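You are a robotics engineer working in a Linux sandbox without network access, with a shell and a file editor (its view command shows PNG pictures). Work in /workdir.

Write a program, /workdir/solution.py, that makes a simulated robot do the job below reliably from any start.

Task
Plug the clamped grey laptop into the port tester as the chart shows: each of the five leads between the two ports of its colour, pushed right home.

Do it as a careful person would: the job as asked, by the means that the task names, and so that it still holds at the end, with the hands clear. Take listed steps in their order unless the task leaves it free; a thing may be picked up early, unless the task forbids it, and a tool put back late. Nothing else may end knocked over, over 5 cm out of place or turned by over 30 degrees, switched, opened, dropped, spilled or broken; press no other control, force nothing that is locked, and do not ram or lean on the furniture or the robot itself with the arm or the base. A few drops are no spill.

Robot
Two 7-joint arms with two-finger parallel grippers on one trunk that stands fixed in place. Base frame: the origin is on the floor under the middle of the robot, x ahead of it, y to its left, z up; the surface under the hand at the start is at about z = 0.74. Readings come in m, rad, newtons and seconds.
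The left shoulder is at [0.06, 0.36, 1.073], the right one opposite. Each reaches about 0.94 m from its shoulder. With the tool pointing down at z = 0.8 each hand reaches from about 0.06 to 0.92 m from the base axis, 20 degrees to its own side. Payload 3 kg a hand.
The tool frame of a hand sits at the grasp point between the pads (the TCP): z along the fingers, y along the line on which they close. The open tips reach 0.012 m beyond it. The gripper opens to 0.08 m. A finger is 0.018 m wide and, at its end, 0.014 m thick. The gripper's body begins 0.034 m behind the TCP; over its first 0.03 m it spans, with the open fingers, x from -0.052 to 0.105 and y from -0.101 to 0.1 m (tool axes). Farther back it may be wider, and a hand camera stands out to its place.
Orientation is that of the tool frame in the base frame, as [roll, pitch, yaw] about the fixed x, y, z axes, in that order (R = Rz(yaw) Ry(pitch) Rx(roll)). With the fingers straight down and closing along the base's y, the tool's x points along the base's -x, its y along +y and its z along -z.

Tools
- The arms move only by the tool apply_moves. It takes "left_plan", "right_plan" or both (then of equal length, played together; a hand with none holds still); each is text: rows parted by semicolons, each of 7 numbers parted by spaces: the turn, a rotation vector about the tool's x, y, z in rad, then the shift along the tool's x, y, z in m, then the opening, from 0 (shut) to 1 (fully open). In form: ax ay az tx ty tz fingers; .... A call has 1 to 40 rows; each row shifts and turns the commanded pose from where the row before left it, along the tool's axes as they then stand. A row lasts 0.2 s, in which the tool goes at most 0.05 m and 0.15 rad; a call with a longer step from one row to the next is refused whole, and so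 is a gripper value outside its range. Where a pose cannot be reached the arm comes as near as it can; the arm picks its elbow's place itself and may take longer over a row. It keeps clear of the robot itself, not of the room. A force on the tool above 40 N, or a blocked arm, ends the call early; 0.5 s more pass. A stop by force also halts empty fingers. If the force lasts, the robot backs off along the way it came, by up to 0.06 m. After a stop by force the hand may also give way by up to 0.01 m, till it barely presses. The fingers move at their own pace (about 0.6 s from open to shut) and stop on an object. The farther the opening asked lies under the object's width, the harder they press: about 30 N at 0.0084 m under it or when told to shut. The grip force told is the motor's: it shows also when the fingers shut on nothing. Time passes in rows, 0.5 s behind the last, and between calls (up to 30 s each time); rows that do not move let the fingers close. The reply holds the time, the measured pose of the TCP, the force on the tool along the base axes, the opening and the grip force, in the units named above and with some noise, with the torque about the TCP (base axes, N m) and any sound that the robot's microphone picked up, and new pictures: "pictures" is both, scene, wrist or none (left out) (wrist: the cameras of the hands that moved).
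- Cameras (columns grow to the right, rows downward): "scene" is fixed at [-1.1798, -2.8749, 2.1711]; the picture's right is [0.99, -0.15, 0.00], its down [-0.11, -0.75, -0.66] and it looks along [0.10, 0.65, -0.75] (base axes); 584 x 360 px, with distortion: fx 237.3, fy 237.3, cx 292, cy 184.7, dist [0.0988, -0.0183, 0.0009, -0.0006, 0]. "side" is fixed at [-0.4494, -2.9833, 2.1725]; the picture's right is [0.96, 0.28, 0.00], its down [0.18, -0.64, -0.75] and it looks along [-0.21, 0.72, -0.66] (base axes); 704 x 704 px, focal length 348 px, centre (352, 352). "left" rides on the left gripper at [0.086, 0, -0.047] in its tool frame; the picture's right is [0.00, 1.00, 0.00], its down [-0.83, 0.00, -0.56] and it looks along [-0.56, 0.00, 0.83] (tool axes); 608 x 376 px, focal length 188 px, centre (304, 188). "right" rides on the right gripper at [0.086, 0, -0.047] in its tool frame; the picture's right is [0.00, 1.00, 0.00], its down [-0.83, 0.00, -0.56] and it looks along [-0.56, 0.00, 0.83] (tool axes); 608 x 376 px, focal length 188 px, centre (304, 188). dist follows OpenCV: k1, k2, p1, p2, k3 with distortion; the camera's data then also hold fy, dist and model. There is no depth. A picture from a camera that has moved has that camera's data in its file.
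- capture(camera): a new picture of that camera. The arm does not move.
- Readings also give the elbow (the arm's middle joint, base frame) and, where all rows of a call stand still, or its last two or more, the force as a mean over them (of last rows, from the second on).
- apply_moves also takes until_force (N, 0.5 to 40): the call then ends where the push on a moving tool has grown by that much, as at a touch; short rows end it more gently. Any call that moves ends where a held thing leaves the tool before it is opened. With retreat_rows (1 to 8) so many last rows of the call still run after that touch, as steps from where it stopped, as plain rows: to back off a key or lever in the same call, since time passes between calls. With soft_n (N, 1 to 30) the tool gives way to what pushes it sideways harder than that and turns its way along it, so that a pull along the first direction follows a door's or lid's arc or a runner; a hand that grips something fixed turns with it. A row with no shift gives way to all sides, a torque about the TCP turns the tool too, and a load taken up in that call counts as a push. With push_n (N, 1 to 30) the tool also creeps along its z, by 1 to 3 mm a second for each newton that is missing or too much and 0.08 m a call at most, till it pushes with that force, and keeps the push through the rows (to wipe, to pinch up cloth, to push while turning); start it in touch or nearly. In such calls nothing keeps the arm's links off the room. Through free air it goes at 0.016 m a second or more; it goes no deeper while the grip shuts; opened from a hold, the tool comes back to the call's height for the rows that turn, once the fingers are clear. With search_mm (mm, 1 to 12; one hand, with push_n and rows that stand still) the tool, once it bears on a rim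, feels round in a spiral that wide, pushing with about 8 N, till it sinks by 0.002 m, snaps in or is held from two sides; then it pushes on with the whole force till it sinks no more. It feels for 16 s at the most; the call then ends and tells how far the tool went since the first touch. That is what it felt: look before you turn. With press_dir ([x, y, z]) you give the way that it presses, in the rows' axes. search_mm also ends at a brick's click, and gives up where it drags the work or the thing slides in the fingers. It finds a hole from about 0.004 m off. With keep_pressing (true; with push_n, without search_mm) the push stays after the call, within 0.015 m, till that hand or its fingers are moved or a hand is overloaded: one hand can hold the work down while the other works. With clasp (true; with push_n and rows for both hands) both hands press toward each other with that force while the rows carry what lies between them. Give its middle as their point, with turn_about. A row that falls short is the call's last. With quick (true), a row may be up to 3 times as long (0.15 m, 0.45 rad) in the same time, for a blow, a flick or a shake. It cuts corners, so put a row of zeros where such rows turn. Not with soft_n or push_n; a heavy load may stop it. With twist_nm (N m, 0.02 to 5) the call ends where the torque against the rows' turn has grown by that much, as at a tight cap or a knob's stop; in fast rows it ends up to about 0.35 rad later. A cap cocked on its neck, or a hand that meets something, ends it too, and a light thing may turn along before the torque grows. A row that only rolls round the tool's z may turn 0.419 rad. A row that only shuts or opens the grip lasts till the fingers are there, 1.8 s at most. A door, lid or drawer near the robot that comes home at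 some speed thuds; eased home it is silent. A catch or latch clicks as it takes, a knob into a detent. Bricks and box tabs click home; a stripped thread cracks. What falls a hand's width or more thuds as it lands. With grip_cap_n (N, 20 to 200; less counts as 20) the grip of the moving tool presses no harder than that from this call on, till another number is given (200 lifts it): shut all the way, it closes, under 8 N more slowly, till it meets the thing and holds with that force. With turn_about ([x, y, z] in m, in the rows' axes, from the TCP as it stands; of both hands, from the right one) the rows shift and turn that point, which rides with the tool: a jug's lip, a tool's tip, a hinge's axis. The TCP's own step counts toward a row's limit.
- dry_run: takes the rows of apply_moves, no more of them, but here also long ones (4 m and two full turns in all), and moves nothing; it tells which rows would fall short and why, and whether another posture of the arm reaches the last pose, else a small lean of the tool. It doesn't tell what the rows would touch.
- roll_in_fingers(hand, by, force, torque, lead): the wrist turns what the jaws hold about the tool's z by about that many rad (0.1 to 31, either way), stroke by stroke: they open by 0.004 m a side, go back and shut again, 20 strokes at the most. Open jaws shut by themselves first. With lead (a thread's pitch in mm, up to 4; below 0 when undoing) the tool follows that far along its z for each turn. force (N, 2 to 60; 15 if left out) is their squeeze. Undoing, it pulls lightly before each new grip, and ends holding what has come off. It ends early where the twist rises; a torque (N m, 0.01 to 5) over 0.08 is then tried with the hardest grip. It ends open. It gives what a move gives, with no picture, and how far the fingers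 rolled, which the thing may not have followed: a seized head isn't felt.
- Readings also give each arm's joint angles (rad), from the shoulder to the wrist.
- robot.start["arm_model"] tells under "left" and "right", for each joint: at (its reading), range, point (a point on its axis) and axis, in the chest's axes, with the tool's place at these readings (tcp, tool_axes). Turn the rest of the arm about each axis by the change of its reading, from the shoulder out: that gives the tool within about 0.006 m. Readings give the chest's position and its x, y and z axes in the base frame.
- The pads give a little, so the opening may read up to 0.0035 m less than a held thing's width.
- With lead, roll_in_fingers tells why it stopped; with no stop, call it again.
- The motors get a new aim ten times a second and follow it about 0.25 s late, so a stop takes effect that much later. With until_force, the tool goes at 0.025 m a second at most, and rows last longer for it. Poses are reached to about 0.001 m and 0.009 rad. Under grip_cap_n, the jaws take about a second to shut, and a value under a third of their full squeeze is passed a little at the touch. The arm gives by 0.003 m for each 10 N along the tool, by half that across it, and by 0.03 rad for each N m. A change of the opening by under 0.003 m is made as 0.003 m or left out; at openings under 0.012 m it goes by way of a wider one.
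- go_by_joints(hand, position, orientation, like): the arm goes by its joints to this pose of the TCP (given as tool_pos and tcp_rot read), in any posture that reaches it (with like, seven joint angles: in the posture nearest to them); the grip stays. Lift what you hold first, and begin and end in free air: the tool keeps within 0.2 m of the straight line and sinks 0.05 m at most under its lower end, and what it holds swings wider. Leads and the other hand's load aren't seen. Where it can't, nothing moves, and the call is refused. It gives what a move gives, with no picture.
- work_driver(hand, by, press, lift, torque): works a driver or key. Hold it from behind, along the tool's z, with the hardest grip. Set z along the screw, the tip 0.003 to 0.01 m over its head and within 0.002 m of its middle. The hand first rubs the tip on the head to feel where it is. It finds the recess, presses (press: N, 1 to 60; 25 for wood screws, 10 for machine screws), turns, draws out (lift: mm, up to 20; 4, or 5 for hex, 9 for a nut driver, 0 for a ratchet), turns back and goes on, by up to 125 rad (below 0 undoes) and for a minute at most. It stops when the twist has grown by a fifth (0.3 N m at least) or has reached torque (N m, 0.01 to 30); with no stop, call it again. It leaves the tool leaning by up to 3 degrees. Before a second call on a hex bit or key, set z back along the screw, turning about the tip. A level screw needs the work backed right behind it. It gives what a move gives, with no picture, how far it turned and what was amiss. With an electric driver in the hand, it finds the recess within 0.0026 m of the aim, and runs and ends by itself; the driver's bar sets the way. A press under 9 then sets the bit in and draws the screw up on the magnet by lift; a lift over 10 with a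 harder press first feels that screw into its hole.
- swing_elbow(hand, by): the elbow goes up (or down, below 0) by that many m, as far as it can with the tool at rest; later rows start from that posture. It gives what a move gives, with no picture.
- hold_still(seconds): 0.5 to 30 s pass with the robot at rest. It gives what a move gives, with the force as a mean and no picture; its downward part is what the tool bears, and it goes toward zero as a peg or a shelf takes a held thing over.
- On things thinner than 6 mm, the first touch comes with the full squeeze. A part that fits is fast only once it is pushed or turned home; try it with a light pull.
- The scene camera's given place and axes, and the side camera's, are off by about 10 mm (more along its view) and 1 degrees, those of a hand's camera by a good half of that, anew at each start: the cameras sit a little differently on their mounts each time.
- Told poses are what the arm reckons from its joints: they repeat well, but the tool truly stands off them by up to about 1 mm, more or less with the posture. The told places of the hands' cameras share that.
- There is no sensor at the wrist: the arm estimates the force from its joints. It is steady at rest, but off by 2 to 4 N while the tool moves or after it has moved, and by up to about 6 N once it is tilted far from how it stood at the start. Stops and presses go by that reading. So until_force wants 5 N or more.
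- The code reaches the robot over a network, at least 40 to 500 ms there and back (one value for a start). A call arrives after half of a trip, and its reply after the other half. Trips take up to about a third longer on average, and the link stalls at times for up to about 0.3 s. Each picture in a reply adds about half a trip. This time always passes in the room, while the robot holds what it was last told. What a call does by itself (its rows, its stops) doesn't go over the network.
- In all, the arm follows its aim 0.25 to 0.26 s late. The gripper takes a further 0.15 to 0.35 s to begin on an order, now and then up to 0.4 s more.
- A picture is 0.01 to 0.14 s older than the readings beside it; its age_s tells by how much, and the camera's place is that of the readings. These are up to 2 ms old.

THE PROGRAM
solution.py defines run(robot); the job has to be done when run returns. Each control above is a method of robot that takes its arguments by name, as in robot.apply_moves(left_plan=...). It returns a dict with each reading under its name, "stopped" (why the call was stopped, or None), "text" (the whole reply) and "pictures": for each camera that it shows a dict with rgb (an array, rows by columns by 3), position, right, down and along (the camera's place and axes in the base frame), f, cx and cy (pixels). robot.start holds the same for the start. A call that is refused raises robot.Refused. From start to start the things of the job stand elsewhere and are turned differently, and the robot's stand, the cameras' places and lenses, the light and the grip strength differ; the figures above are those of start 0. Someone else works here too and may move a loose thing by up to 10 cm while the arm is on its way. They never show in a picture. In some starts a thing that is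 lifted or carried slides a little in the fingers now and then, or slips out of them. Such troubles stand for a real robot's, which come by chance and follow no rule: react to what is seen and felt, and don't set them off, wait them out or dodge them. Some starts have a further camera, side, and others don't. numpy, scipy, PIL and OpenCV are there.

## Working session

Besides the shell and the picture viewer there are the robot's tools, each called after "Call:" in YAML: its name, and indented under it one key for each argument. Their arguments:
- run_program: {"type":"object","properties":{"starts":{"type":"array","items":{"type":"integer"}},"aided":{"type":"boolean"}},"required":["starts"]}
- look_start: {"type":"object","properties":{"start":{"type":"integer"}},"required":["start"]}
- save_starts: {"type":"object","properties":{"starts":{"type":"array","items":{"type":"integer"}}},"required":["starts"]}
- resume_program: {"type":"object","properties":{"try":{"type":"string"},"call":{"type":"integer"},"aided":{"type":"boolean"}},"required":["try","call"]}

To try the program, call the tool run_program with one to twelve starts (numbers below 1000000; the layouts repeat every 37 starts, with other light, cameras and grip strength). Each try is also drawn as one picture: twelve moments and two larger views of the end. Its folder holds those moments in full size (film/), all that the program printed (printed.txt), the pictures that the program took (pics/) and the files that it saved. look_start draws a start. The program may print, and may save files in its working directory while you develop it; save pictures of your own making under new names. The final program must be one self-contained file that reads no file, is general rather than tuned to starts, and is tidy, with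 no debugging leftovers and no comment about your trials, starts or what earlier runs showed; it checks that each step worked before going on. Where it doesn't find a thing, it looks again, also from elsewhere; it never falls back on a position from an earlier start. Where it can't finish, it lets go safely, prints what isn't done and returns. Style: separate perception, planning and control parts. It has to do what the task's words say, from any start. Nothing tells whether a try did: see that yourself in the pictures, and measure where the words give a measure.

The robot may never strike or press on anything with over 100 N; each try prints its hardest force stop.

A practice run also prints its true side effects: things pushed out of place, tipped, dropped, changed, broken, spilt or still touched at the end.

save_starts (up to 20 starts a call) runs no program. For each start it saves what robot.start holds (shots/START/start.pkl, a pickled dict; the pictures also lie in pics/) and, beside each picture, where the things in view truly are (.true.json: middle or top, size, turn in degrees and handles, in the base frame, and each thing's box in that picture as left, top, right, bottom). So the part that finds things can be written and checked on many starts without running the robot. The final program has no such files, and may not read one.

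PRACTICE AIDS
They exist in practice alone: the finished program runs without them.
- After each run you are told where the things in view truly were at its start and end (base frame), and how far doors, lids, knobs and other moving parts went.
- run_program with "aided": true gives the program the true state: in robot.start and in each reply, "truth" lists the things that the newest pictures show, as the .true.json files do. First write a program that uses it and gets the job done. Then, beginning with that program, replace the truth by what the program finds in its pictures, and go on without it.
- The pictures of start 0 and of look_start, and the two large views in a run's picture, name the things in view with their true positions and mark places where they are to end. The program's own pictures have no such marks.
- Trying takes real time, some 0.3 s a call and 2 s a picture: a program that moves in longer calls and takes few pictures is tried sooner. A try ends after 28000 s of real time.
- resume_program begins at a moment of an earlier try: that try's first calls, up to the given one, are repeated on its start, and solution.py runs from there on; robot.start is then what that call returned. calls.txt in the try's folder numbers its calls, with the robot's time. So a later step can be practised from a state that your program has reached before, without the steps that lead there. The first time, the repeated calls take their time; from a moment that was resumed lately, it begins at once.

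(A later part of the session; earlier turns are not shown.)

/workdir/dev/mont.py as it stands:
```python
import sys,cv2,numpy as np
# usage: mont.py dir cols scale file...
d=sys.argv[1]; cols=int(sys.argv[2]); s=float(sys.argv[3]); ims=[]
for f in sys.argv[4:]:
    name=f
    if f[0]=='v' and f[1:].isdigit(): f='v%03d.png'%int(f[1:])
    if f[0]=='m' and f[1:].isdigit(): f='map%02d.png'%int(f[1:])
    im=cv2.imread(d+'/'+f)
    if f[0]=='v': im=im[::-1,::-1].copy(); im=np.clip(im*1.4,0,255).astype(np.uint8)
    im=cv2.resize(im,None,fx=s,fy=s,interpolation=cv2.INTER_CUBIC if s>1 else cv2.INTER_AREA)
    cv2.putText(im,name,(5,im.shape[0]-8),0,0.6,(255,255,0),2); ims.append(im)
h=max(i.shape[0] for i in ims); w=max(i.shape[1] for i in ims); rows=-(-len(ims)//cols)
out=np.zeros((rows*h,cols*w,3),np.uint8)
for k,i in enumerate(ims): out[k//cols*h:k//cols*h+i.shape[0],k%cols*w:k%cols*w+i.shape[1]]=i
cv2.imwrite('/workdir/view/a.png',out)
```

```bash
cd /workdir; cat dev/src/60_arm.py dev/src/65_port.py
```

```text
# ----------------------------------------------------------------------------------------------
# Control
# ----------------------------------------------------------------------------------------------


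class Arms:
    """Both arms: turns poses into rows, and keeps the newest readings and the sounds heard."""

    MAX_ROWS = 40
    SNAG_FORCE = 11

    def __init__(self, robot):
        self.robot = robot
        self.reading = robot.start
        self.cameras = {side: Camera() for side in SIDES}
        self.opening = {side: self.width(side) for side in SIDES}
        self.sounds = Counter()
        self.snags = 0

    def position(self, side):
        return np.array(self.reading[f'{side}_tool_pos'])

    def axes(self, side):
        return Rotation.from_euler('xyz', self.reading[f'{side}_tcp_rot']).as_matrix()

    def pose(self, side):
        return Pose.from_axes(self.position(side), self.axes(side))

    def width(self, side):
        return self.reading[f'{side}_grip_width']

    def is_at(self, side, pose):
        return (np.linalg.norm(self.position(side) - pose.position) < 0.005
                and Rotation.from_matrix(self.axes(side).T @ pose.axes).magnitude() < 0.06)

    def listen(self, reply):
        for sound in ('snap', 'pop'):
            self.sounds[sound] += str(reply.get('heard')).count(sound)
        return reply

    def heard(self, sound):
        """How often a sound has come since this was last asked."""
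        return self.sounds.pop(sound, 0)

    def look(self, side):
        fingers = [self.position(side) + corners @ self.axes(side).T
                   for corners in finger_corners(self.width(side))]
        return View(self.listen(self.robot.capture(camera=side))['pictures'][side], self.cameras[side], fingers)

    def rows_through(self, side, goals, step=0.045, turn=0.13):
        """Rows that lead from the present pose through the goals."""
        rows = []
        start, position, axes = self.pose(side), self.position(side), self.axes(side)
        for goal in goals:
            shift, swing = goal.position - start.position, goal.angles - start.angles
            count = int(max(np.linalg.norm(shift) / step, np.linalg.norm(swing) / turn)) + 1
            for share in np.arange(1, count + 1) / count:
                pose = Pose(start.position + share * shift, *start.angles + share * swing)
                spin = Rotation.from_matrix(axes.T @ pose.axes).as_rotvec()
                spin *= min(1.0, 0.149 / (np.linalg.norm(spin) + 1e-9))
                rows.append([*spin, *axes.T @ (pose.position - position), self.opening[side]])
                position, axes = pose.position, axes @ Rotation.from_rotvec(spin).as_matrix()
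            start = goal
        return rows

    def rest_rows(self, side, count):
        return [[0.0] * 6 + [self.opening[side]]] * count

    def play(self, plans, **options):
        """Play rows for one or both hands. Returns whether they ran to their end."""
        length = max(map(len, plans.values()))
        plans = {side: rows + self.rest_rows(side, length - len(rows)) for side, rows in plans.items()}
        for first in range(0, length, self.MAX_ROWS):
            texts = {f'{side}_plan': '; '.join(
                ' '.join(f'{value:.6f}' for value in (*row[:6], min(1.0, row[6] / FULL_OPENING)))
                for row in rows[first:first + self.MAX_ROWS]) for side, rows in plans.items()}
            self.reading = self.listen(self.robot.apply_moves(**texts, **options))
            if self.reading['stopped']:
                return False
        return True

    def move(self, side, *goals, step=0.045, **options):
        return self.play({side: self.rows_through(side, goals, step)}, **options)

    def move_both(self, goals):
        return self.play({side: self.rows_through(side, goals[side]) + self.rest_rows(side, 1) for side in goals})

    def carry(self, side, *goals):
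        """Move what is held, but stop if its cord snags. Each snag lets the next pull be a little harder."""
        if self.move(side, *goals, step=0.01, until_force=min(self.SNAG_FORCE + 3 * self.snags, 30)):
            return True
        note('SNAG', self.reading['stopped'], np.array(self.reading[f'{side}_ft_force']), self.width(side))
        self.snags += self.width(side) > 0.001
        return False

    def shift(self, side, offset, **options):
        return self.move(side, self.pose(side).shifted(offset), **options)

    def screw(self, side, angle=0.0, advance=0.0):
        """Turn about the fingers' direction and go along it."""
        count = int(max(abs(angle) / 0.25, abs(advance) / 0.01)) + 1
        return self.play({side: [[0.0, 0.0, angle / count, 0.0, 0.0, advance / count, self.opening[side]]] * count})

    def press(self, side, direction, force, goals=(), **options):
        """Keep pushing along a direction, at rest or on the way through some goals."""
        rows = self.rows_through(side, goals, 0.001) or self.rest_rows(side, 3)
        return self.play({side: rows}, push_n=force, press_dir=(self.axes(side).T @ direction).tolist(), **options)

    def route(self, side, goal, height):
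        """Poses that lead to a goal by way of at least this height."""
        here = self.pose(side)
        ends = [pose.at_height(height) for pose in (here, goal) if pose.position[2] < height - 0.005]
        return [*ends, goal]

    def restore_posture(self, side, goal):
        """Go to a goal by the joints, if the arm fell short of it or its elbow or wrist has wandered."""
        joints = self.reading[f'{side}_joint angles']
        if self.is_at(side, goal) and abs(joints[0] - joints[2]) < 0.5 and abs(joints[4]) < 0.6:
            return
        try:
            self.reading = self.listen(self.robot.go_by_joints(
                hand=side, position=goal.position.tolist(), like=list(self.robot.start[f'{side}_joint angles']),
                orientation=Rotation.from_matrix(goal.axes).as_euler('xyz').tolist()))
            note('restored', side, np.array(self.reading[f'{side}_joint angles']), self.is_at(side, goal), self.reading['stopped'])
        except self.robot.Refused as refusal:
            print(f'The {side} arm keeps its posture:', refusal)

    def set_opening(self, side, opening):
        self.opening[side] = opening
        return self.play({side: self.rest_rows(side, 2)})


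class PortWork:
    """What one hand does with a plug at its port."""

    SEARCH_FORCE = 26
    FIRM_FORCE = 32
    SLEEVE_GAP = 0.008

    def __init__(self, arms, grasp, device, colour):
        self.arms, self.grasp, self.device, self.colour = arms, grasp, device, colour
        self.side, self.kind = grasp.side, KINDS[colour]
        self.ahead = device.axes[:, 0]
        arms.heard('snap')

    def pose(self, gap):
        return port_pose(self.grasp, self.device, self.colour, gap)

    @property
    def home_gap(self):
        return self.kind.front - self.kind.tip

    def snapped(self, stage):
        note(stage, (self.arms.position(self.side) - self.pose(self.home_gap).position) @ self.device.axes * 1000, self)
        return self.arms.heard('snap') > 0

    def feel_in(self):
        """Feel for the port with the plug's nose, and push on."""
        self.arms.move(self.side, self.pose(0.012), step=0.01)
        self.arms.move(self.side, self.pose(0.005), step=0.004)
        self.arms.press(self.side, self.ahead, self.SEARCH_FORCE, search_mm=5)
        return self.snapped('search')

    def nose_is_in(self):
        return (self.arms.position(self.side) - self.pose(0.0).position) @ self.ahead > 0.0035

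    def regrip(self):
        """Take the plug anew where it rests in the port. Returns whether it is there."""
        arms, side = self.arms, self.side
        self.grasp = squared_grasp(self.grasp, self.colour)
        arms.set_opening(side, self.kind.width + 0.007)
        arms.move(side, self.pose(self.home_gap + 0.004).shifted(-UP * SAG), step=0.006)
        arms.set_opening(side, 0.0)
        return arms.width(side) > 0.7 * self.kind.height

    def push_firmly(self):
        self.arms.shift(self.side, self.ahead * 0.018, step=0.002, until_force=self.FIRM_FORCE)
        return self.snapped('firm')

    def push_from_behind(self):
        """Push on the plug's shoulders with the fingers astride its sleeve, and rock it up and down."""
        arms, side, kind = self.arms, self.side, self.kind
        arms.set_opening(side, kind.width + 0.007)
        behind = self.pose(kind.grip_place - kind.rear + FINGER_WIDTH / 2).shifted(-UP * SAG)
        arms.move(side, behind, step=0.008)
        arms.set_opening(side, self.SLEEVE_GAP)
        arms.shift(side, self.ahead * 0.026, step=0.002, until_force=self.FIRM_FORCE)
        if self.snapped('behind'):
            return True
        for rise in (0.002, -0.004, 0.006, -0.008):
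            arms.press(side, self.ahead, 30, [arms.pose(side).shifted(UP * rise)])
            if self.snapped('rock'):
                return True
        return False

    def withdraw(self):
        self.arms.move(self.side, self.pose(0.03), step=0.005)
        self.arms.heard('pop')

    def push_home(self):
        """Returns whether the plug has snapped in. If not, it is drawn back from the port."""
        if self.feel_in():
            return True
        if self.nose_is_in() and self.regrip():
            if self.snapped('regrip') or self.push_firmly() or self.push_from_behind():
                return True
            self.regrip()
        self.withdraw()
        return False


class NoseTurn:
    """The free hand takes a held plug by its nose and turns it until it sits flat and straight.

    The left hand stays nearly upright, which keeps its elbow off the wall.
    """

    OPENING = 0.032

    def __init__(self, arms, grasp, colour, spot):
        self.arms, self.grasp, self.colour, self.spot = arms, grasp, colour, spot
        self.side, self.helper, self.kind = grasp.side, OTHER[grasp.side], KINDS[colour]
        self.yaw, self.lean = (-np.pi / 2, 0.2) if self.side == 'left' else (np.pi / 2, 1.25)
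        self.axis = frame(self.yaw, self.lean)[:, 0]
        self.quarter = np.pi / 2 if self.helper == 'right' else -np.pi / 2

    def holder_pose(self):
        return Pose(self.spot - frame(self.yaw, self.lean) @ self.grasp.to_plug, self.yaw,
                    self.lean + self.grasp.pose.tilt)

    def helper_pose(self, gap):
        """With its tips this far before the plug's body."""
        return Pose(self.spot + self.axis * (self.kind.front + gap + FINGER_TIP), -self.yaw, np.pi / 2 - self.lean)

    def take_nose(self):
        """Shut the helper on the nose, close to the body. The spot follows the plug."""
        arms, helper = self.arms, self.helper
        for _ in range(5):
            arms.move(helper, self.helper_pose(0.0), step=0.006, until_force=10)
            arms.set_opening(helper, 0.0)
            note('nose', arms.width(helper), arms.width(self.side), self)
            if arms.width(helper) < 0.0015:
                break
            if arms.width(helper) < arms.width(self.side) - 0.0025:
                return True
            arms.set_opening(helper, self.OPENING)
            self.spot = self.spot + self.axis * 0.0025
        return False

    def turn_once(self):
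        """Returns whether the plug is now held across its width."""
        arms, side, helper = self.arms, self.side, self.helper
        by_edges = arms.width(side) > self.kind.width + 0.0005
        arms.set_opening(side, self.OPENING)
        turned = arms.screw(helper, angle=self.quarter / (1 + by_edges))
        was_on_side = arms.width(helper) < np.mean(self.kind.hole) - 0.0016
        self.grasp = squared_grasp(self.grasp, self.colour)
        arms.move(side, self.holder_pose().shifted(self.axis * -0.001), step=0.005)
        arms.set_opening(side, 0.0)
        note('turned', arms.width(helper), arms.width(side), self)
        arms.set_opening(helper, self.OPENING)
        arms.screw(helper, advance=-0.03)
        rolled = Rotation.from_matrix(arms.axes(helper).T @ self.helper_pose(0.0).axes).as_rotvec()
        arms.screw(helper, angle=rolled[2])
        return turned and (was_on_side and not by_edges or self.kind.round_nose)

    def holding(self):
        return self.arms.width(self.side) > 0.7 * self.kind.height

    def run(self, helper_rest):
        """Returns whether it worked. The hands swing round while upright, so that no wrist flips over."""
        arms, side, helper = self.arms, self.side, self.helper
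        upright = Pose(self.spot - UP * 0.03, self.yaw)
        waiting = Pose(self.spot + heading_vector(self.yaw) * 0.2 + UP * 0.08, -self.yaw)
        if not arms.carry(side, *arms.route(side, upright, upright.position[2])):
            return False
        arms.move(side, self.holder_pose(), step=0.025)
        done = False
        if self.holding() and arms.is_at(side, self.holder_pose()):
            way = [waiting, self.helper_pose(0.12)] if helper == 'right' else [self.helper_pose(0.12)]
            arms.opening[helper] = self.OPENING
            arms.move(helper, *way, self.helper_pose(0.025))
            for _ in range(4):
                if done or not self.holding() or not self.take_nose():
                    break
                done = self.turn_once()
            arms.set_opening(helper, self.OPENING)
            arms.move(helper, *way[::-1], helper_rest)
        arms.move(side, upright, step=0.025)
        return done and self.holding()
```

```bash
cd /workdir; cat dev/src/70_job.py; cat dev/debug.py
```

```text
def note(*words):
    pass


class Job:
    """The whole job, step by step."""

    MAX_STEPS = 60
    CARRY_HEIGHT = 0.09
    TRAVEL_HEIGHT = 0.115
    SURVEY_POSES = (Pose(np.array([-0.13, 0.16, 0.16]), 0.0, -0.3), Pose(np.array([-0.17, 0.125, 0.115]), 0.0, 0.1),
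                    Pose(np.array([-0.04, 0.125, 0.16]), 0.0, -0.3), Pose(np.array([-0.15, 0.28, 0.16]), 0.0, -0.3))
    RESTING_POSES = {'left': Pose(np.array([0.6, 0.27, 1.25])), 'right': Pose(np.array([0.6, -0.33, 1.25]))}

    def __init__(self, robot):
        self.arms = Arms(robot)
        self.devices = []
        self.history = []
        self.phantoms = []

    @property
    def middle(self):
        """The point on the table halfway between the two rows of ports."""
        return np.mean([device.centre for device in self.devices], axis=0) - UP * PORT_HEIGHT

    def missing(self):
        return [(colour, device) for colour in COLOURS for device in self.devices if colour not in device.seated]

    def travel(self, goals):
        """Take the hands to their goals, high above everything."""
        height = self.middle[2] + self.TRAVEL_HEIGHT
        return self.arms.move_both({side: self.arms.route(side, goal, height) for side, goal in goals.items()})

    def hover(self, side, pose, opening):
        """Bring one empty hand to a pose and the other out of its way."""
        self.arms.opening[side] = opening
        self.travel({side: pose, OTHER[side]: self.RESTING_POSES[OTHER[side]]})
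        return self.arms.is_at(side, pose)

    def let_go(self, side):
        """Open, as wide as there is room so that no cord stays caught, and rise."""
        arms, here = self.arms, self.arms.pose(side)
        openings = arms.width(side) + np.array([0.008, 0.018, 0.034])
        room = clearance(here.position + hand_points(openings) @ here.axes.T, self.devices)
        arms.set_opening(side, min(FULL_OPENING, max([openings[0], *openings[room > 0.006]])))
        arms.move(side, here.at_height(max(here.position[2], self.middle[2] + self.TRAVEL_HEIGHT)), step=0.02)

    def find_devices(self):
        arms = self.arms
        for x, y, z in ((0.42, 0.19, 0.98), (0.50, 0.19, 0.95), (0.46, 0.13, 1.0), (0.54, 0.24, 0.98)):
            arms.move_both({'left': [Pose(np.array([x, y, z]), 0.0, 0.25)],
                            'right': [Pose(np.array([x, y - 0.35, z]), 0.0, 0.25)]})
            found = []
            for side in SIDES:
                view = arms.look(side)
                arms.cameras[side].table_rgb = measure_table_colour(view)
                found.append(find_port_rows(view))
            if all(len(rows) == 2 for rows in found):
                self.devices = [found[0][0], found[1][1]]
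                if self.calibrate_cameras():
                    return True
        return False

    def calibrate_cameras(self):
        arms, views, agreeing = self.arms, {side: [] for side in SIDES}, {}
        poses = [Pose(np.array([-0.09, 0.0, 0.10]), 0.0, 0.25), Pose(np.array([-0.06, -0.04, 0.07]), 0.5, 0.25),
                 Pose(np.array([-0.06, 0.0, 0.06]), 0.0, -0.05), Pose(np.array([-0.06, 0.04, 0.07]), -0.5, 0.2),
                 Pose(np.array([-0.05, 0.0, 0.05]), 0.0, 0.35)]
        for pose in poses:
            arms.move_both({side: [pose.shifted(device.centre + (0, outward, 0))]
                            for side, device, outward in zip(SIDES, self.devices, (0.015, -0.015))})
            for side, device in zip(SIDES, self.devices):
                views[side].append(arms.look(side))
                if pose is poses[0]:
                    device.centre = find_depth(views[side][0], device).centre
                    if calibrate(arms.cameras[side], device, views[side], (0.03, 0.004)) < 2:
                        return False
        for side, device in zip(SIDES, self.devices):
            agreeing[side] = calibrate(arms.cameras[side], device, views[side], (0.015, 0.004, 0.002))
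            note('calibrated', side, agreeing[side], device.centre, device.yaw, arms.cameras[side].mount)
        return min(agreeing.values()) >= 10

    def look_over_table(self, pose):
        """A view with the left hand at this pose from the middle, and one from its mirror image."""
        self.arms.opening = dict.fromkeys(SIDES, 0.03)
        goals = {side: replace(pose, position=self.middle + pose.position * (1, mirror, 1))
                 for side, mirror in zip(SIDES, (1, -1))}
        self.travel(goals)
        if pose is self.SURVEY_POSES[0]:
            for side in SIDES:
                self.arms.restore_posture(side, goals[side])
        return [self.arms.look(side) for side in SIDES]

    def next_step(self):
        """Look at the table, from more places if need be, and decide what to do."""
        wanted, views, step = Counter(colour for colour, _ in self.missing()), [], None
        for pose in self.SURVEY_POSES:
            views += self.look_over_table(pose)
            survey = Survey(views, self.devices)
            leads = {colour: survey.find_plugs(colour, count, self.phantoms) for colour, count in wanted.items()}
            unseen = wanted - Counter(plug.colour for plugs in leads.values() for plug in plugs)
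            last = pose is self.SURVEY_POSES[-1]
            if last or not unseen:
                step = Planner(survey, leads, unseen, self.devices, self.history).choose(guessing=last)
            note('step', survey, list(leads.values()), step)
            if step and step.cost < FAIR_COST:
                break
        return step

    def aim(self, step):
        """Look at the plug from close by. Returns the grasp's final pose, or None if the plug isn't there."""
        plug = step.plug
        seen = Survey([self.arms.look(step.grasp.side)], self.devices).fit_plug(plug, (-15, 0, 15), 0.012)
        if seen.quality < PLUG_QUALITY:
            note('close up', seen.quality)
            self.phantoms += [plug] * (seen.quality < PHANTOM_QUALITY)
            return None
        position, disagreement = triangulate(plug, seen)
        note('close up', seen.quality, (position - plug.position) * 1000, disagreement * 1000, wrap(seen.heading - plug.heading))
        return step.grasp.pose.shifted(position - plug.position) if disagreement < 0.006 else None

    def come_down(self, side, pose):
        """Lower the open fingers until they are at the table. Returns whether they got there."""
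        arms = self.arms
        if not arms.move(side, pose.shifted(UP * 0.02), step=0.005, until_force=9):
            note('early stop', (arms.position(side) - pose.position) * 1000, arms.reading[f'{side}_ft_force'][2])
            if arms.position(side)[2] - pose.position[2] > 0.028:
                return False
        for aside in (0.0, 0.002, -0.002):
            goal = pose.shifted(pose.axes[:, 1] * aside + UP * 0.0012)
            if aside:
                arms.move(side, arms.pose(side).shifted(UP * 0.004), goal.shifted(UP * 0.018), step=0.01)
            arms.move(side, goal, step=0.003, until_force=7)
            note('down', (arms.position(side) - pose.position) * 1000, arms.reading['stopped'], arms.reading[f'{side}_ft_force'][2])
            if arms.position(side)[2] - pose.position[2] < 0.0058:
                return arms.reading[f'{side}_ft_force'][2] < 8 or arms.shift(side, UP * 0.001)
        return False

    def pick(self, step):
        """Take hold of the plug or its cord. Returns whether the hand holds that and nothing else."""
        arms, grasp, kind = self.arms, step.grasp, KINDS[step.plug.colour]
        side = grasp.side
        if not self.hover(side, grasp.pose.shifted(UP * 0.06), grasp.opening):
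            note('hover not reached', arms.reading['stopped'])
            return False
        pose = grasp.pose if step.action == 'drag' else self.aim(step)
        if pose is None or not self.come_down(side, pose):
            return False
        arms.set_opening(side, 0.0)
        note('grip', arms.width(side), (arms.position(side) - pose.position) * 1000, step)
        if step.action == 'drag':
            return 0.001 < arms.width(side) < 0.0065
        grasp.width = arms.width(side) + GRIP_GIVE
        upright = kind.height if grasp.width > (kind.width + kind.height) / 2 else kind.width
        raised = pose.position[2] - grasp.pose.position[2]
        grasp.to_plug[2] = self.middle[2] + raised + upright / 2 - arms.position(side)[2]
        return kind.height - 0.0012 < grasp.width < max(kind.width + 0.0023, np.hypot(kind.width, kind.height) - 0.001)

    def lift_path(self, step, here, height):
        """Poses that raise what is held, after drawing the plug out from under a device's edge."""
        plug = step.plug
        if step.action == 'drag':
            back = here.position[0] - (self.middle[0] - 0.115)
        else:
            back = 0.004 - clearance(plug.position + heading_vector(plug.heading)[None] * plug.shape.tip, self.devices)
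        low = here.shifted(UP * (height if step.action == 'drag' else 0.012))
        away = low.shifted((-max(back, 0.0), 0, 0))
        return [low, away, away.at_height(here.position[2] + height)]

    def lay_down(self, step, height):
        """Take what is held to its parking place, or else back, and lower it. Returns whether it got there."""
        arms, side = self.arms, step.grasp.side
        parked = step.parking is not None and arms.carry(side, step.parking.shifted(UP * height))
        if not parked and arms.width(side) > 0.001:
            arms.carry(side, self.lift_path(step, step.grasp.pose, height)[-1])
        low = arms.pose(side).at_height(step.grasp.pose.position[2] + 0.0015)
        if arms.move(side, low.shifted(UP * 0.016), step=0.005, until_force=8):
            arms.move(side, low, step=0.002, until_force=6)
        note('laid', arms.width(side), arms.reading['stopped'])
        return parked

    def park(self, step):
        side, height = step.grasp.side, 0.022 if step.action == 'drag' else 0.04
        lifted = self.arms.carry(side, *self.lift_path(step, self.arms.pose(side), height))
        return self.lay_down(step if lifted else replace(step, parking=None), height)

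    def square_up(self, grasp, colour):
        """Have the other hand set the plug right. Returns the new grasp, or None."""
        turn = NoseTurn(self.arms, grasp, colour, self.middle + (-0.19, 0.0, 0.17))
        return turn.grasp if turn.run(self.RESTING_POSES[turn.helper]) else None

    def insert(self, step):
        """Carry the held plug to its port and seat it, or else lay it down again."""
        arms, grasp, device, colour = self.arms, step.grasp, step.device, step.plug.colour
        side, kind = grasp.side, KINDS[colour]
        height = self.middle[2] + self.CARRY_HEIGHT

        def holding():
            return arms.width(side) > 0.7 * kind.height

        free = arms.carry(side, *self.lift_path(step, arms.pose(side), height - arms.position(side)[2]))
        for attempt in range(3):
            if free and (attempt or not kind.lies_flat(grasp.width)):
                grasp = self.square_up(grasp, colour)
            if grasp is None or not free or not holding():
                break
            work = PortWork(arms, grasp, device, colour)
            free = arms.carry(side, *arms.route(side, work.pose(0.03), height))
            note('carried', arms.width(side), arms.reading['stopped'], work)
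            if not (free and holding() and arms.is_at(side, work.pose(0.03))):
                break
            if work.push_home():
                device.seated.add(colour)
                return True
            grasp = work.grasp
        if holding():
            arms.carry(side, arms.pose(side).at_height(max(height, arms.position(side)[2])))
            self.lay_down(step, self.CARRY_HEIGHT)
        return False

    def check_ports(self):
        """Look at the ports from above, and feel where they aren't as thought. Returns how many lost a plug."""
        self.arms.opening = dict.fromkeys(SIDES, FULL_OPENING)
        self.travel({side: Pose(device.centre + (-0.02, 0.0, 0.10)) for side, device in zip(SIDES, self.devices)})
        views, before = [self.arms.look(side) for side in SIDES], self.missing()
        for (view, device), colour in itertools.product(zip(views, self.devices), COLOURS):
            if shows_plug_in(view, device, colour) != (colour in device.seated):
                self.try_seat(device, colour)
        return max(0, len(self.missing()) - len(before))

    def try_seat(self, device, colour):
        """Push on a plug that should be seated. Returns whether it snapped, or None if it is gone."""
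        side = serving_side(device, colour)
        grasp = squared_grasp(Grasp(side, Pose(np.zeros(3)), 0.0, 0.0, np.zeros(3), False, 0.0), colour)
        work = PortWork(self.arms, grasp, device, colour)
        above = work.pose(work.home_gap + 0.004)
        self.hover(side, above.shifted(UP * 0.03), KINDS[colour].width + 0.008)
        self.arms.move(side, above, step=0.004, until_force=10)
        snapped = work.push_firmly() if work.regrip() else None
        device.seated = device.seated - {colour} if snapped is None else device.seated | {colour}
        self.let_go(side)
        return snapped

    def mend(self, pulled, last_colour):
        """Find out which plugs have been pulled, and push home those that still hang in their ports."""
        pulled -= self.check_ports()
        seated = [(colour, device) for device in self.devices for colour in sorted(device.seated)]
        for colour, device in sorted(seated, key=lambda pair: pair[0] != last_colour):
            if pulled <= 0:
                break
            pulled -= self.try_seat(device, colour) is not False

    def work(self):
        for _ in range(self.MAX_STEPS):
            if not self.missing() and not self.check_ports():
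                return
            step = self.next_step()
            if step is None:
                return
            done = self.pick(step) and (self.insert(step) if step.action == 'insert' else self.park(step))
            self.let_go(step.grasp.side)
            note('done', done, dict(+self.arms.sounds))
            if not (done and step.action == 'insert'):
                self.history.append((step, not done))
            if pulled := self.arms.heard('pop'):
                self.mend(pulled, step.plug.colour)

    def stand_clear(self):
        for side in SIDES:
            self.let_go(side)
        self.travel(self.RESTING_POSES)


def run(robot):
    job = Job(robot)
    if not job.find_devices():
        print('Not done: the ports were not found, so nothing was plugged in.')
        return
    try:
        job.work()
    except robot.Refused as refusal:
        print('A move was refused:', refusal)
    job.stand_clear()
    for colour, device in job.missing():
        print(f"Not done: the {colour} lead is not in the {'laptop' if device is job.devices[0] else 'tester'}.")


import pickle, time, traceback
_LOG = open('log.txt', 'w'); _TXT = open('texts.txt', 'w'); _REC = []; _STATE = {}
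_BGR = {'yellow': (0, 220, 255), 'blue': (255, 90, 30), 'red': (30, 30, 255), 'white': (255, 255, 255), 'green': (40, 220, 40)}
def _fmt(w):
    if isinstance(w, np.ndarray): return '[' + ' '.join('%.4g' % round(float(v), 4 if _STATE.get('fine') else 1) for v in w.ravel()) + ']'
    if isinstance(w, float): return '%.4g' % w
    return str(w)[:70].replace('stopped in row','stop').replace(' hand): the force on the tool','')
def _draw(sv, leads, step):
    im = np.zeros(sv.seen.shape + (3,), np.float32) + 40 * sv.seen[..., None]
    for c in COLOURS: im = np.maximum(im, sv.maps[c][..., None] * np.float32(_BGR[c]) * 0.85)
    im = np.ascontiguousarray(im.astype(np.uint8))
    px = lambda p: tuple(int(v) for v in sv.cells(np.asarray(p))[::-1])
    for p in sum(leads, []):
        cv2.arrowedLine(im, px(p.position), px(p.position + 0.035 * heading_vector(p.heading)), (255, 0, 255), 1)
    if step:
        g = step.grasp
        for pose, col in ((g.pose, (255, 255, 0)), (step.parking, (0, 140, 255))):
            if pose is None: continue
            for f in finger_corners(g.opening):
                pts = pose.position + f[f[:, 2] > 0] @ pose.axes.T
                cv2.polylines(im, [cv2.convexHull(np.int32([px(q) for q in pts]))], True, col, 1)
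            pts = pose.position + box_corners((-.022, -.103, -.034), (.022, .103, -.034)) @ pose.axes.T
            cv2.polylines(im, [cv2.convexHull(np.int32([px(q) for q in pts]))], True, col, 1)
    return im[::-1, ::-1].copy()
def _true(side, colour, ref):
    job = _STATE['job']; arms = job.arms
    if not arms.robot.start.get('truth'): return ''
    arms.look(side); tr = _REC[-1]['truth']; th = tr['things'] if isinstance(tr, dict) else tr
    th = [t for t in th if t['name'].endswith('plug') and t['name'].startswith(colour)]
    if not th: return '{unseen}'
    t = min(th, key=lambda t: np.linalg.norm(np.array(t['centre']) - arms.position(side))); c = np.array(t['centre'])
    off = (c - arms.position(side)) @ frame(arms.pose(side).yaw) * 1000
    out = '{v%d hand %.0f %.0f p%d' % (len(_REC) - 1, off[0], off[2], t['tilt'] - 90)
    if ref is not None:
        out += ' port %.1f %.1f %.1f' % tuple((c - ref) * 1000)
    return out + ' ext%.0f}' % ((np.ptp(t['foot_top_z']) - KINDS[colour].height) * 1000)
def note(*words):
    job = _STATE['job']; t = job.arms.reading['t']
    last = words[-1]
    if isinstance(last, PortWork):
        text = job.arms.reading['text']; extra = []
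        if words[0] == 'search':
            _TXT.write(text + '\n\n'); _TXT.flush()
        if job.arms.sounds['snap']: extra = ['SNAP']
        words = [*words[:-1], *extra, _true(last.side, last.colour, last.device.port(last.colour) - last.ahead * last.kind.front)]
    elif isinstance(last, NoseTurn): words = [*words[:-1], _true(last.side, last.colour, None), 'j7', job.arms.reading[last.helper + '_joint angles'][6]]
    elif words[0] == 'grip': words = [*words[:-1], _true(last.grasp.side, last.plug.colour, None)]
    if words[0] == 'done':
        words = [*words, 'elbow', _STATE.pop('elbow', 0)]
    _STATE['fine'] = words[0] in ('step', 'calibrated')
    if words[0] == 'step':
        _, sv, leads, step = words; n = _STATE['n'] = _STATE.get('n', 0) + 1
        im = _draw(sv, leads, step)
        words = ['STEP', n, 'pic', len(_REC), ' '.join('%s%.2f' % (p.colour[0] if p.shape == KINDS[p.colour] else p.colour[0].upper(), p.quality) for p in sum(leads, []))]
        if step:
            g = step.grasp; p = step.plug
            words += ['\n    ', step.action, p.colour, 'LT'[step.device is job.devices[1]], g.side, 'at', (p.position - job.middle)[:2].round(3), 'head', round(np.degrees(p.heading)),
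                      'yaw', round(np.degrees(g.pose.yaw)), 'tilt', g.pose.tilt, 'open', round(g.opening, 3), 'cost', round(g.cost, 2), round(step.cost, 2)]
            cv2.putText(im, '%d %s %s %s' % (n, step.action, p.colour, g.side), (5, 20), 0, 0.7, (255, 255, 255), 2)
        cv2.imwrite('map%02d.png' % n, im)
    print('%6.1f' % t, *map(_fmt, words), file=_LOG, flush=True)
_look = Arms.look
def _look2(self, side):
    real = self.robot
    class Spy:
        def capture(_, **k):
            r = real.capture(**k); _STATE['last'] = r; return r
    self.robot = Spy()
    try: v = _look(self, side)
    finally: self.robot = real
    r = _STATE['last']; job = _STATE['job']
    pic = dict(r['pictures'][side]); name = 'v%03d.png' % len(_REC)
    cv2.imwrite(name, np.asarray(pic.pop('rgb'))[..., ::-1])
    _REC.append(dict(side=side, pic=pic, file=name, truth=r.get('truth'), pos=self.position(side), axes=self.axes(side), width=self.width(side),
                     caller=traceback.extract_stack()[-2].name, t=self.reading['t'], step=_STATE.get('n', 0), seated=[set(d.seated) for d in job.devices]))
    return v
Arms.look = _look2
_play = Arms.play
def _play2(self, plans, **options):
    ok = _play(self, plans, **options); r = self.reading
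    if r['left_elbow'][1] > max(0.425, _STATE.get('elbow', 0)): print('%6.1f' % r['t'], 'ELB', round(r['left_elbow'][1], 3), traceback.extract_stack()[-3].name, np.round(r['left_tool_pos'], 2), round(self.pose('left').yaw, 1), file=_LOG, flush=True)
    _STATE['elbow'] = max(_STATE.get('elbow', 0), r['left_elbow'][1])
    if r['stopped'] and not ('until_force' in options and 'changed by as much' in r['stopped']) and 'search_mm' not in options:
        print('%6.1f' % r['t'], 'STOP', traceback.extract_stack()[-3].name, str(r['stopped'])[:160], file=_LOG, flush=True)
    if r.get('heard') and 'snap' not in str(r['heard']): print('%6.1f' % r['t'], 'HEARD', r['heard'], file=_LOG, flush=True)
    return ok
Arms.play = _play2
_init = Job.__init__
def _init2(self, robot):
    _init(self, robot); _STATE['job'] = self
Job.__init__ = _init2
_run = run
def run(robot):
    try: _run(robot)
    except Exception:
        traceback.print_exc(file=_LOG); print(traceback.format_exc()[-600:])
    finally:
        job = _STATE['job']; _LOG.flush()
        pickle.dump(dict(views=_REC, devices=[(d.centre, d.yaw, d.colours) for d in job.devices],
                         cameras={s: (c.mount, c.table_rgb) for s, c in job.arms.cameras.items()}), open('rec.pkl', 'wb'))
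```

```bash
cd /workdir; cat runs/024_start9/log.txt | cut -c1-220 | sed -n 40,130p
```

```text
 230.0 done True {} elbow 0.3212
 232.8 STEP 6 pic 39 b0.98 r0.81 r0.66 w0.92 w0.89 g0.96 g0.96 
     insert blue T right at [-0.074 -0.11] head -36 yaw -36 tilt 0.3 open 0.05 cost 1 1
 238.4 close up 0.9749 [1.6 -1.2 0] 2 0
 244.0 down [0.7 -0.1 0.4] None 2.1
 246.1 grip 0.0142 [0.9 0.1 0.6] {v40 hand -0 -9 p0 ext0}
 255.2 carried 0.0142 None {v41 hand 0 -8 p0 port -45.0 1.8 0.5 ext0}
 261.9 search [-9.7 -2.9 -0.8] {v42 hand -0 -9 p-2 port -14.0 -1.2 -0.5 ext2}
 271.2 SNAG stop 15 (right changed by as mu [3.8 -1.7 -5.4] 0.0142
 276.7 SNAG stop 9 (right changed by as muc [5.5 6.6 -2.8] 0.0142
 285.8 laid 0.0142 None
 289.4 done False {} elbow 0.346
 291.4 STOP travel stopped in row 6 (right hand): the force on the tool passed its limit at 55 N (the readings are from after the stop); the commanded pose is now the measured one
 293.9 restored left [0.4 0.5 -0 1.8 0.1 1.1 0.3] True None
 295.4 restored right [0.3 0.5 0 1.9 0 1 0.5] False stopped (right passed its limit at 64 N (
 295.4 STEP 7 pic 45 b0.97 r0.87 r0.76 w0.92 w0.87 g0.97 g0.96 
     park blue T left at [-0.083 -0.12] head -39 yaw -30 tilt 0.3 open 0.029 cost 0.45 1.82
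 299.4 STOP travel stopped in row 2 (right hand): the force on the tool passed its limit at 60 N (the readings are from after the stop); the commanded pose is now the measured one
 299.4 hover not reached stop 2 (right passed its limit 
 302.2 done False {} elbow 0.3371
 303.5 STOP travel stopped in row 2 (right hand): the force on the tool passed its limit at 50 N (the readings are from after the stop); the commanded pose is now the measured one
 304.8 restored right [0.3 0.5 0 1.9 -0 1.1 0.4] False stopped (right passed its limit at 63 N (
 304.8 STEP 8 pic 47 b0.95 r0.87 r0.74 w0.92 w0.88 g0.97 g0.96 
     insert blue T right at [-0.083 -0.12] head -39 yaw -30 tilt 0.3 open 0.029 cost 0.45 2.7
 310.8 hover not reached None
 313.7 done False {} elbow 0.349
 315.8 STOP travel stopped in row 6 (right hand): the force on the tool passed its limit at 58 N (the readings are from after the stop); the commanded pose is now the measured one
 318.2 restored left [0.4 0.5 -0 1.8 0.1 1.1 0.3] True None
 319.6 restored right [0.3 0.5 0 1.9 0 1 0.4] False stopped (right passed its limit at 62 N (
 319.6 STEP 9 pic 49 b0.96 r0.88 r0.75 w0.92 w0.89 g0.97 g0.96 
     drag blue T right at [-0.083 -0.121] head -39 yaw -44 tilt 0 open 0.015 cost 0.02 2.55
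 325.6 hover not reached None
 328.6 done False {} elbow 0.3492
 330.8 STOP travel stopped in row 7 (right hand): the force on the tool passed its limit at 57 N (the readings are from after the stop); the commanded pose is now the measured one
 333.1 restored left [0.4 0.5 -0 1.8 0.1 1.1 0.3] True None
 334.4 restored right [0.3 0.5 0 1.9 0.1 1.1 0.4] False stopped (right passed its limit at 55 N (
 334.4 STEP 10 pic 51 b0.95 r0.87 r0.75 w0.93 w0.89 g0.98 g0.97 
     drag blue T left at [-0.083 -0.121] head -39 yaw -51 tilt 0 open 0.01 cost 0.25 3.54
 341.8 HEARD pop, thud
 346.8 down [0.3 -0.4 3.1] stop 7 (left changed by as much 2.3
 348.5 grip 0 [-0 -0.8 3.1] {v51 hand 66 -8 p5 ext4}
 352.8 done False {'pop': 1} elbow 0.3201
 355.8 port yellow 0.0007215
 370.1 port blue 1
 370.1 port red 0.001238
 370.1 port white 0
 370.1 port green 3.833e-06
 370.1 port yellow 1
 370.1 port blue 0.1719
 370.1 port red 0.01034
 370.1 port white 0.03875
 370.1 port green 0
 373.0 STEP 11 pic 56 y0.91 b0.98 r0.83 r0.76 w0.89 w0.78 g0.98 g0.96 
     insert yellow L left at [-0.26 -0.254] head -54 yaw -72 tilt 0.15 open 0.029 cost 0.9 0.9
 381.2 close up 0.8368 [1.7 1.9 6] 0.8393 0.05236
 386.7 down [-0.1 0.6 1.5] None 2.6
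 388.4 grip 0.0108 [0 0.5 1.8] {v57 hand 7 -12 p6 ext7}
 416.9 carried 0.0108 None {v58 hand 8 -11 p6 port -31.9 -1.5 -0.3 ext6}
 425.9 search [-6.6 0.3 -1.5] {v59 hand 5 -11 p10 port -2.9 0.5 -2.3 ext8}
 455.3 nose 0.0108 0.0108 {v60 hand 8 -10 p25 ext18} j7 -2.644
 460.8 nose 0.0108 0.0108 {v61 hand 8 -10 p25 ext18} j7 -2.655
 465.7 nose 0.0108 0.0108 {v62 hand 8 -10 p25 ext19} j7 -2.648
 470.8 nose 0.0041 0.0108 {v63 hand 8 -10 p25 ext18} j7 -2.639
 478.3 turned 0.0041 0.0103 {v64 hand -0 -4 p12 ext11} j7 -1.07
 506.6 carried 0.0103 None {v65 hand -2 -5 p0 port -41.9 -1.5 -0.3 ext2}
 514.2 search [3.1 0.4 -0.2] SNAP {v66 hand -1 -4 p0 port 1.1 0.5 0.7 ext1}
 517.9 done True {} elbow 0.301
 520.9 STEP 12 pic 69 b0.98 r0.86 r0.81 w0.93 w0.89 g0.97 g0.96 
     drag blue T left at [-0.086 -0.117] head -42 yaw -46 tilt 0 open 0.019 cost 0.15 4
 533.0 down [-0.6 -0.5 1.7] None 0.6
 534.7 grip 0.0031 [-0.7 -0.6 1.7] {v69 hand 113 -8 p0 ext0}
 546.9 laid 0.0031 None
 550.8 done True {} elbow 0.284
 553.7 STEP 13 pic 72 b0.91 r0.96 r0.94 w0.90 w0.88 g0.95 g0.95 
     insert blue T right at [-0.17 -0.044] head -18 yaw -9 tilt 0 open 0.029 cost 0.14 2.64
 559.2 close up 0.9415 [0.3 -2.1 0] 2.165 -0.05236
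 564.7 down [-0.1 -0.1 1.6] None 0.8
 566.5 grip 0.0144 [-0.1 -0 1.6] {v73 hand 0 -6 p-4 ext4}
 578.1 carried 0.0142 None {v74 hand 0 -7 p-4 port -43.0 2.8 1.5 ext4}
 590.8 search [-4 -0.6 -0.8] {v75 hand -0 -6 p-4 port -6.0 0.8 0.5 ext3}
 595.7 regrip [-4 -0.1 -1.5] {v76 hand 1 -3 p-2 port -5.0 1.8 0.5 ext1}
 599.1 firm [1.2 -0.1 -1.9] SNAP {v77 hand -0 -4 p-1 port -1.0 0.8 -0.5 ext1}
 602.9 done True {} elbow 0.348
 605.8 STEP 14 pic 80 r0.91 r0.86 w0.92 w0.89 g0.98 g0.96 
     park red T right at [-0.134 -0.024] head -150 yaw 39 tilt 0 open 0.03 cost 0.71 2.97
 611.8 close up 0.9381 [-1.4 0.4 0] 1.414 -0.05236
 617.3 down [1.3 0.6 12.4] stop 6 (right changed by as muc 2.4
 620.5 down [-0.9 1.3 12.6] stop 5 (right changed by as muc 3.9
 623.7 down [1.8 -1.3 12.4] stop 5 (right changed by as muc 3.8
 627.2 done False {} elbow 0.3492
 630.1 STEP 15 pic 83 r0.88 r0.84 w0.91 w0.90 g0.98 g0.96 
```

```bash
cd /workdir; python3 dev/brief.py runs/024_start12 | cut -c1-230
```

```text
== runs/024_start12
 1 v14 n10 inse yel L l [-.049 .003] h-81 y-90 t0 c0.7 q0.93 g11.1 sear! OK
 2 v20 n9 inse yel T l [-.087 .004] h-90 y-108 t.3 c1.2 q0.87 g10.8 sear! OK
 3 v26 n8 drag blu L r [-.071 -.138] h111 y45 t0 c4.5 g3.1 OK
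 4 v29 n8 inse blu L l [-.133 -.129] h36 y-9 t0 c1.4 q0.95 g14.2 sear! OK
 5 v35 n7 drag blu T l [-.044 -.129] h-33 y-60 t15 c5.0 g2.7 OK
 6 v38 n7 inse blu T l [-.136 -.08] h-39 y-21 t.3 c2.8 q0.92 g14.2(p-11) sear(p-10 @-7,-1,2) regr(p-2 @-8,-1,0) firm(p-3 @-2,-1,0) behi! OK
 7 v47 n6 drag red T l [-.169 .028] h-87 y-86 t0 c3.6 g2.5 OK
 9 v52 n6 inse red T r [-.257 -.085] h-33 y-33 t0 c1.5 q0.91 g9.8 TURN sear! OK
13 v66 n4 drag red L l [-.106 .016] h-54 y29 t0 c4.1 g3.1 OK
17 v75 n3 inse red L l [-.229 -.079] h45 y45 t0 c0.1 q0.98 g19.9 sear! OK
19 v83 n4 drag whi L l [-.163 -.043] h72 y67 t0 c3.4 g2.5 OK
20 v86 n4 inse whi L l [-.181 -.062] h48 y48 t0 c0.1 q0.91 g15.9 sear! OK
21 v92 n3 drag whi T l [-.128 -.04] h3 y-4 t0 c3.4 g2.7 OK
22 v95 n3 inse whi T r [-.178 -.047] h-27 y-36 t15 c0.8 q0.73 g15.9 sear(p50 @-1,-5,-4) TURN laid16.0 FAIL
23 v103 n3 inse whi T r [-.166 -.099] h-24 y-33 t15 c0.8 q0.76 g16.0(p18) sear(p43 @-3,2,-12) FAIL
27 v115 n3 drag whi T r [-.152 .047] h43 y95 t0 c7.1 g3.1(p1) <SNAG 5 [4.6 1.4 -0.3]> laid3.1 FAIL
31 v124 n1 drag whi T l [-.159 .049] h44 y-85 t0 c8.2 g3.2(p17) <SNAG 7 [2.6 3.8 2.7]> laid3.2 FAIL
35 v133 n1 drag whi T r [-.154 .047] h43 y136 t.3 c8.9 g2.4(p17) OK
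39 v142 n1 drag whi T l [-.162 .049] h45 y-36 t0 c9.5 g2.8(p17) OK
43 v151 n3 drag whi T l [-.248 -.029] h-91 y-167 t0 c9.3 H3 g0.0 FAIL
47 v160 n2 drag whi T l [-.011 .104] h16 y9 t0 c11.1 H3 g0.0 FAIL
51 v169 n3 drag whi T l [-.062 .081] h-4 y21 t15 c10.6 g2.6 <SNAG 3 [5.7 1.4 0.5]> laid2.6 FAIL
55 v178 n3 drag whi T l [-.068 .073] h-5 y-3 t0 c13.2 g0.0 FAIL
59 v187 n2 drag whi T l [-.068 .085] h-1 y-133 t15 c12.7 g2.8 <SNAG 5 [4.9 3.9 0.4]> laid2.8 FAIL
63 v196 n2 drag whi T r [-.241 -.032] h-91 y21 t.3 c14.4 g2.7(p3) <SNAG 5 [8.5 -0.4 0.4]> laid2.6 FAIL
67 v205 n2 drag whi T r [-.066 .075] h-1 y166 t0 c14.8 H3 g0.0(p4) FAIL
71 v214 n2 drag whi T r [-.239 -.031] h-88 y165 t0 c16.6 g2.6(p3) <SNAG 5 [10 3 0.9]> laid2.6 FAIL
75 v223 n3 drag whi T l [-.079 -.062] h-39 y-23 t0 c12.4 g0.0 FAIL
79 v232 n2 drag whi T l [-.074 .072] h15 y20 t0 c11.6 g0.0 FAIL
83 v241 n2 drag whi T r [-.263 .025] h165 y158 t0 c11.9 g0.0 FAIL
87 v250 n2 drag whi T r [-.261 .025] h168 y156 t0 c14.2 g0.0 FAIL
91 v259 n2 drag whi T l [-.078 -.057] h-29 y-23 t0 c13.1 g0.0 FAIL
95 v268 n2 drag whi T r [-.258 .021] h167 y156 t0 c13.7 g0.0 FAIL
99 v277 n2 drag whi T l [-.245 -.032] h-96 y-169 t0 c14.6 g0.0 FAIL
103 v286 n2 drag gre L l [-.218 .017] h-93 y-90 t0 c13.2 g3.2 OK
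107 v295 n3 drag whi T l [-.24 -.032] h-88 y-159 t0 c13.1 g2.3 <SNAG 8 [9.7 2.6 2.4]> laid2.3 FAIL
111 v304 n3 inse gre L l [-.209 .143] h-99 y-99 t0 c12.8 q0.95 g8.9 sear! OK
112 v310 n2 drag gre T l [-.236 .017] h-84 y-72 t0 c4.0 g2.5 OK
113 v313 n2 inse gre T r [-.257 .065] h-57 y-57 t15 c0.6 q0.98 g8.9 sear! OK
117 v325 n1 drag whi T l [-.228 -.039] h150 y-17 t0 c13.6 g0.0 FAIL
121 v334 n1 drag whi T l [-.032 -.089] h42 y-22 t0 c13.1 g0.0 FAIL
125 v343 n0 drag whi T l [-.208 -.019] h100 y-19 t.3 c14.4 g0.0 FAIL
129 v352 n0 drag whi T l [-.2 -.016] h83 y-16 t0 c17.1 g0.0 FAIL
133 v361 n0 drag whi T r [-.226 -.055] h-101 y115 t0 c15.8 H4 g2.8 <HEARD pop> OK POP <port white 0> <port white 0.03226>
137 v372 n1 drag whi L l [-.266 .014] h180 y-3 t0 c13.1 H3 g0.1(p-17) FAIL
141 v381 n1 drag whi L l [-.272 .017] h168 y-171 t0 c17.4 g3.0(p-3) OK
145 v390 n0 drag whi L l [-.337 .054] h175 y48 t0 c14.5 g0.0(p-40) FAIL
149 v399 n0 drag whi L l [-.324 .08] h-171 y-145 t0 c17.0 H3 g0.0(p-40) FAIL
153 v408 n0 drag whi L l [-.323 .084] h-178 y-111 t0 c18.0 g2.9(p-33) OK
157 v417 n0 drag whi L l [-.305 .201] h-161 y-64 t0 c14.6 g2.5(p-32) OK
161 v426 n0 drag whi L r [-.335 .145] h173 y125 t0 c14.5 H3 g0.0(p21) FAIL
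165 v435 n0 drag whi L l [-.337 .159] h-173 y-38 t0 c15.0 g3.0(p17) OK
169 v444 n1 inse whi L l [-.152 -.022] h27 y27 t0 c6.6 q0.78 g9.2(p-1) TURN sear! OK
173 v458 n0 drag whi T l [-.274 .202] h148 y-106 t0 c14.8 g2.5 OK
177 v467 n1 inse whi T r [-.17 -.001] h-6 y-15 t15 c6.4 q0.74 H3 g8.7 TURN sear! OK
```

```bash
cd /workdir; python3 dev/mont.py runs/024_start9 3 0.9 v39 v41 v42 v43 v44 v45 v46 v51 v53; ls runs/024_start9 | head -30; ls runs/024_start9/film
```

```text
calls.txt
film
film.png
log.txt
map01.png
map02.png
map03.png
map04.png
map05.png
map06.png
map07.png
map08.png
map09.png
map10.png
map11.png
map12.png
map13.png
map14.png
map15.png
map16.png
map17.png
map18.png
map19.png
map20.png
map21.png
map22.png
map23.png
map24.png
map25.png
map26.png
00_0s.png
01_37s.png
02_82s.png
03_131s.png
04_203s.png
05_286s.png
06_410s.png
07_578s.png
08_801s.png
09_945s.png
10_1129s.png
11_1257s.png
```

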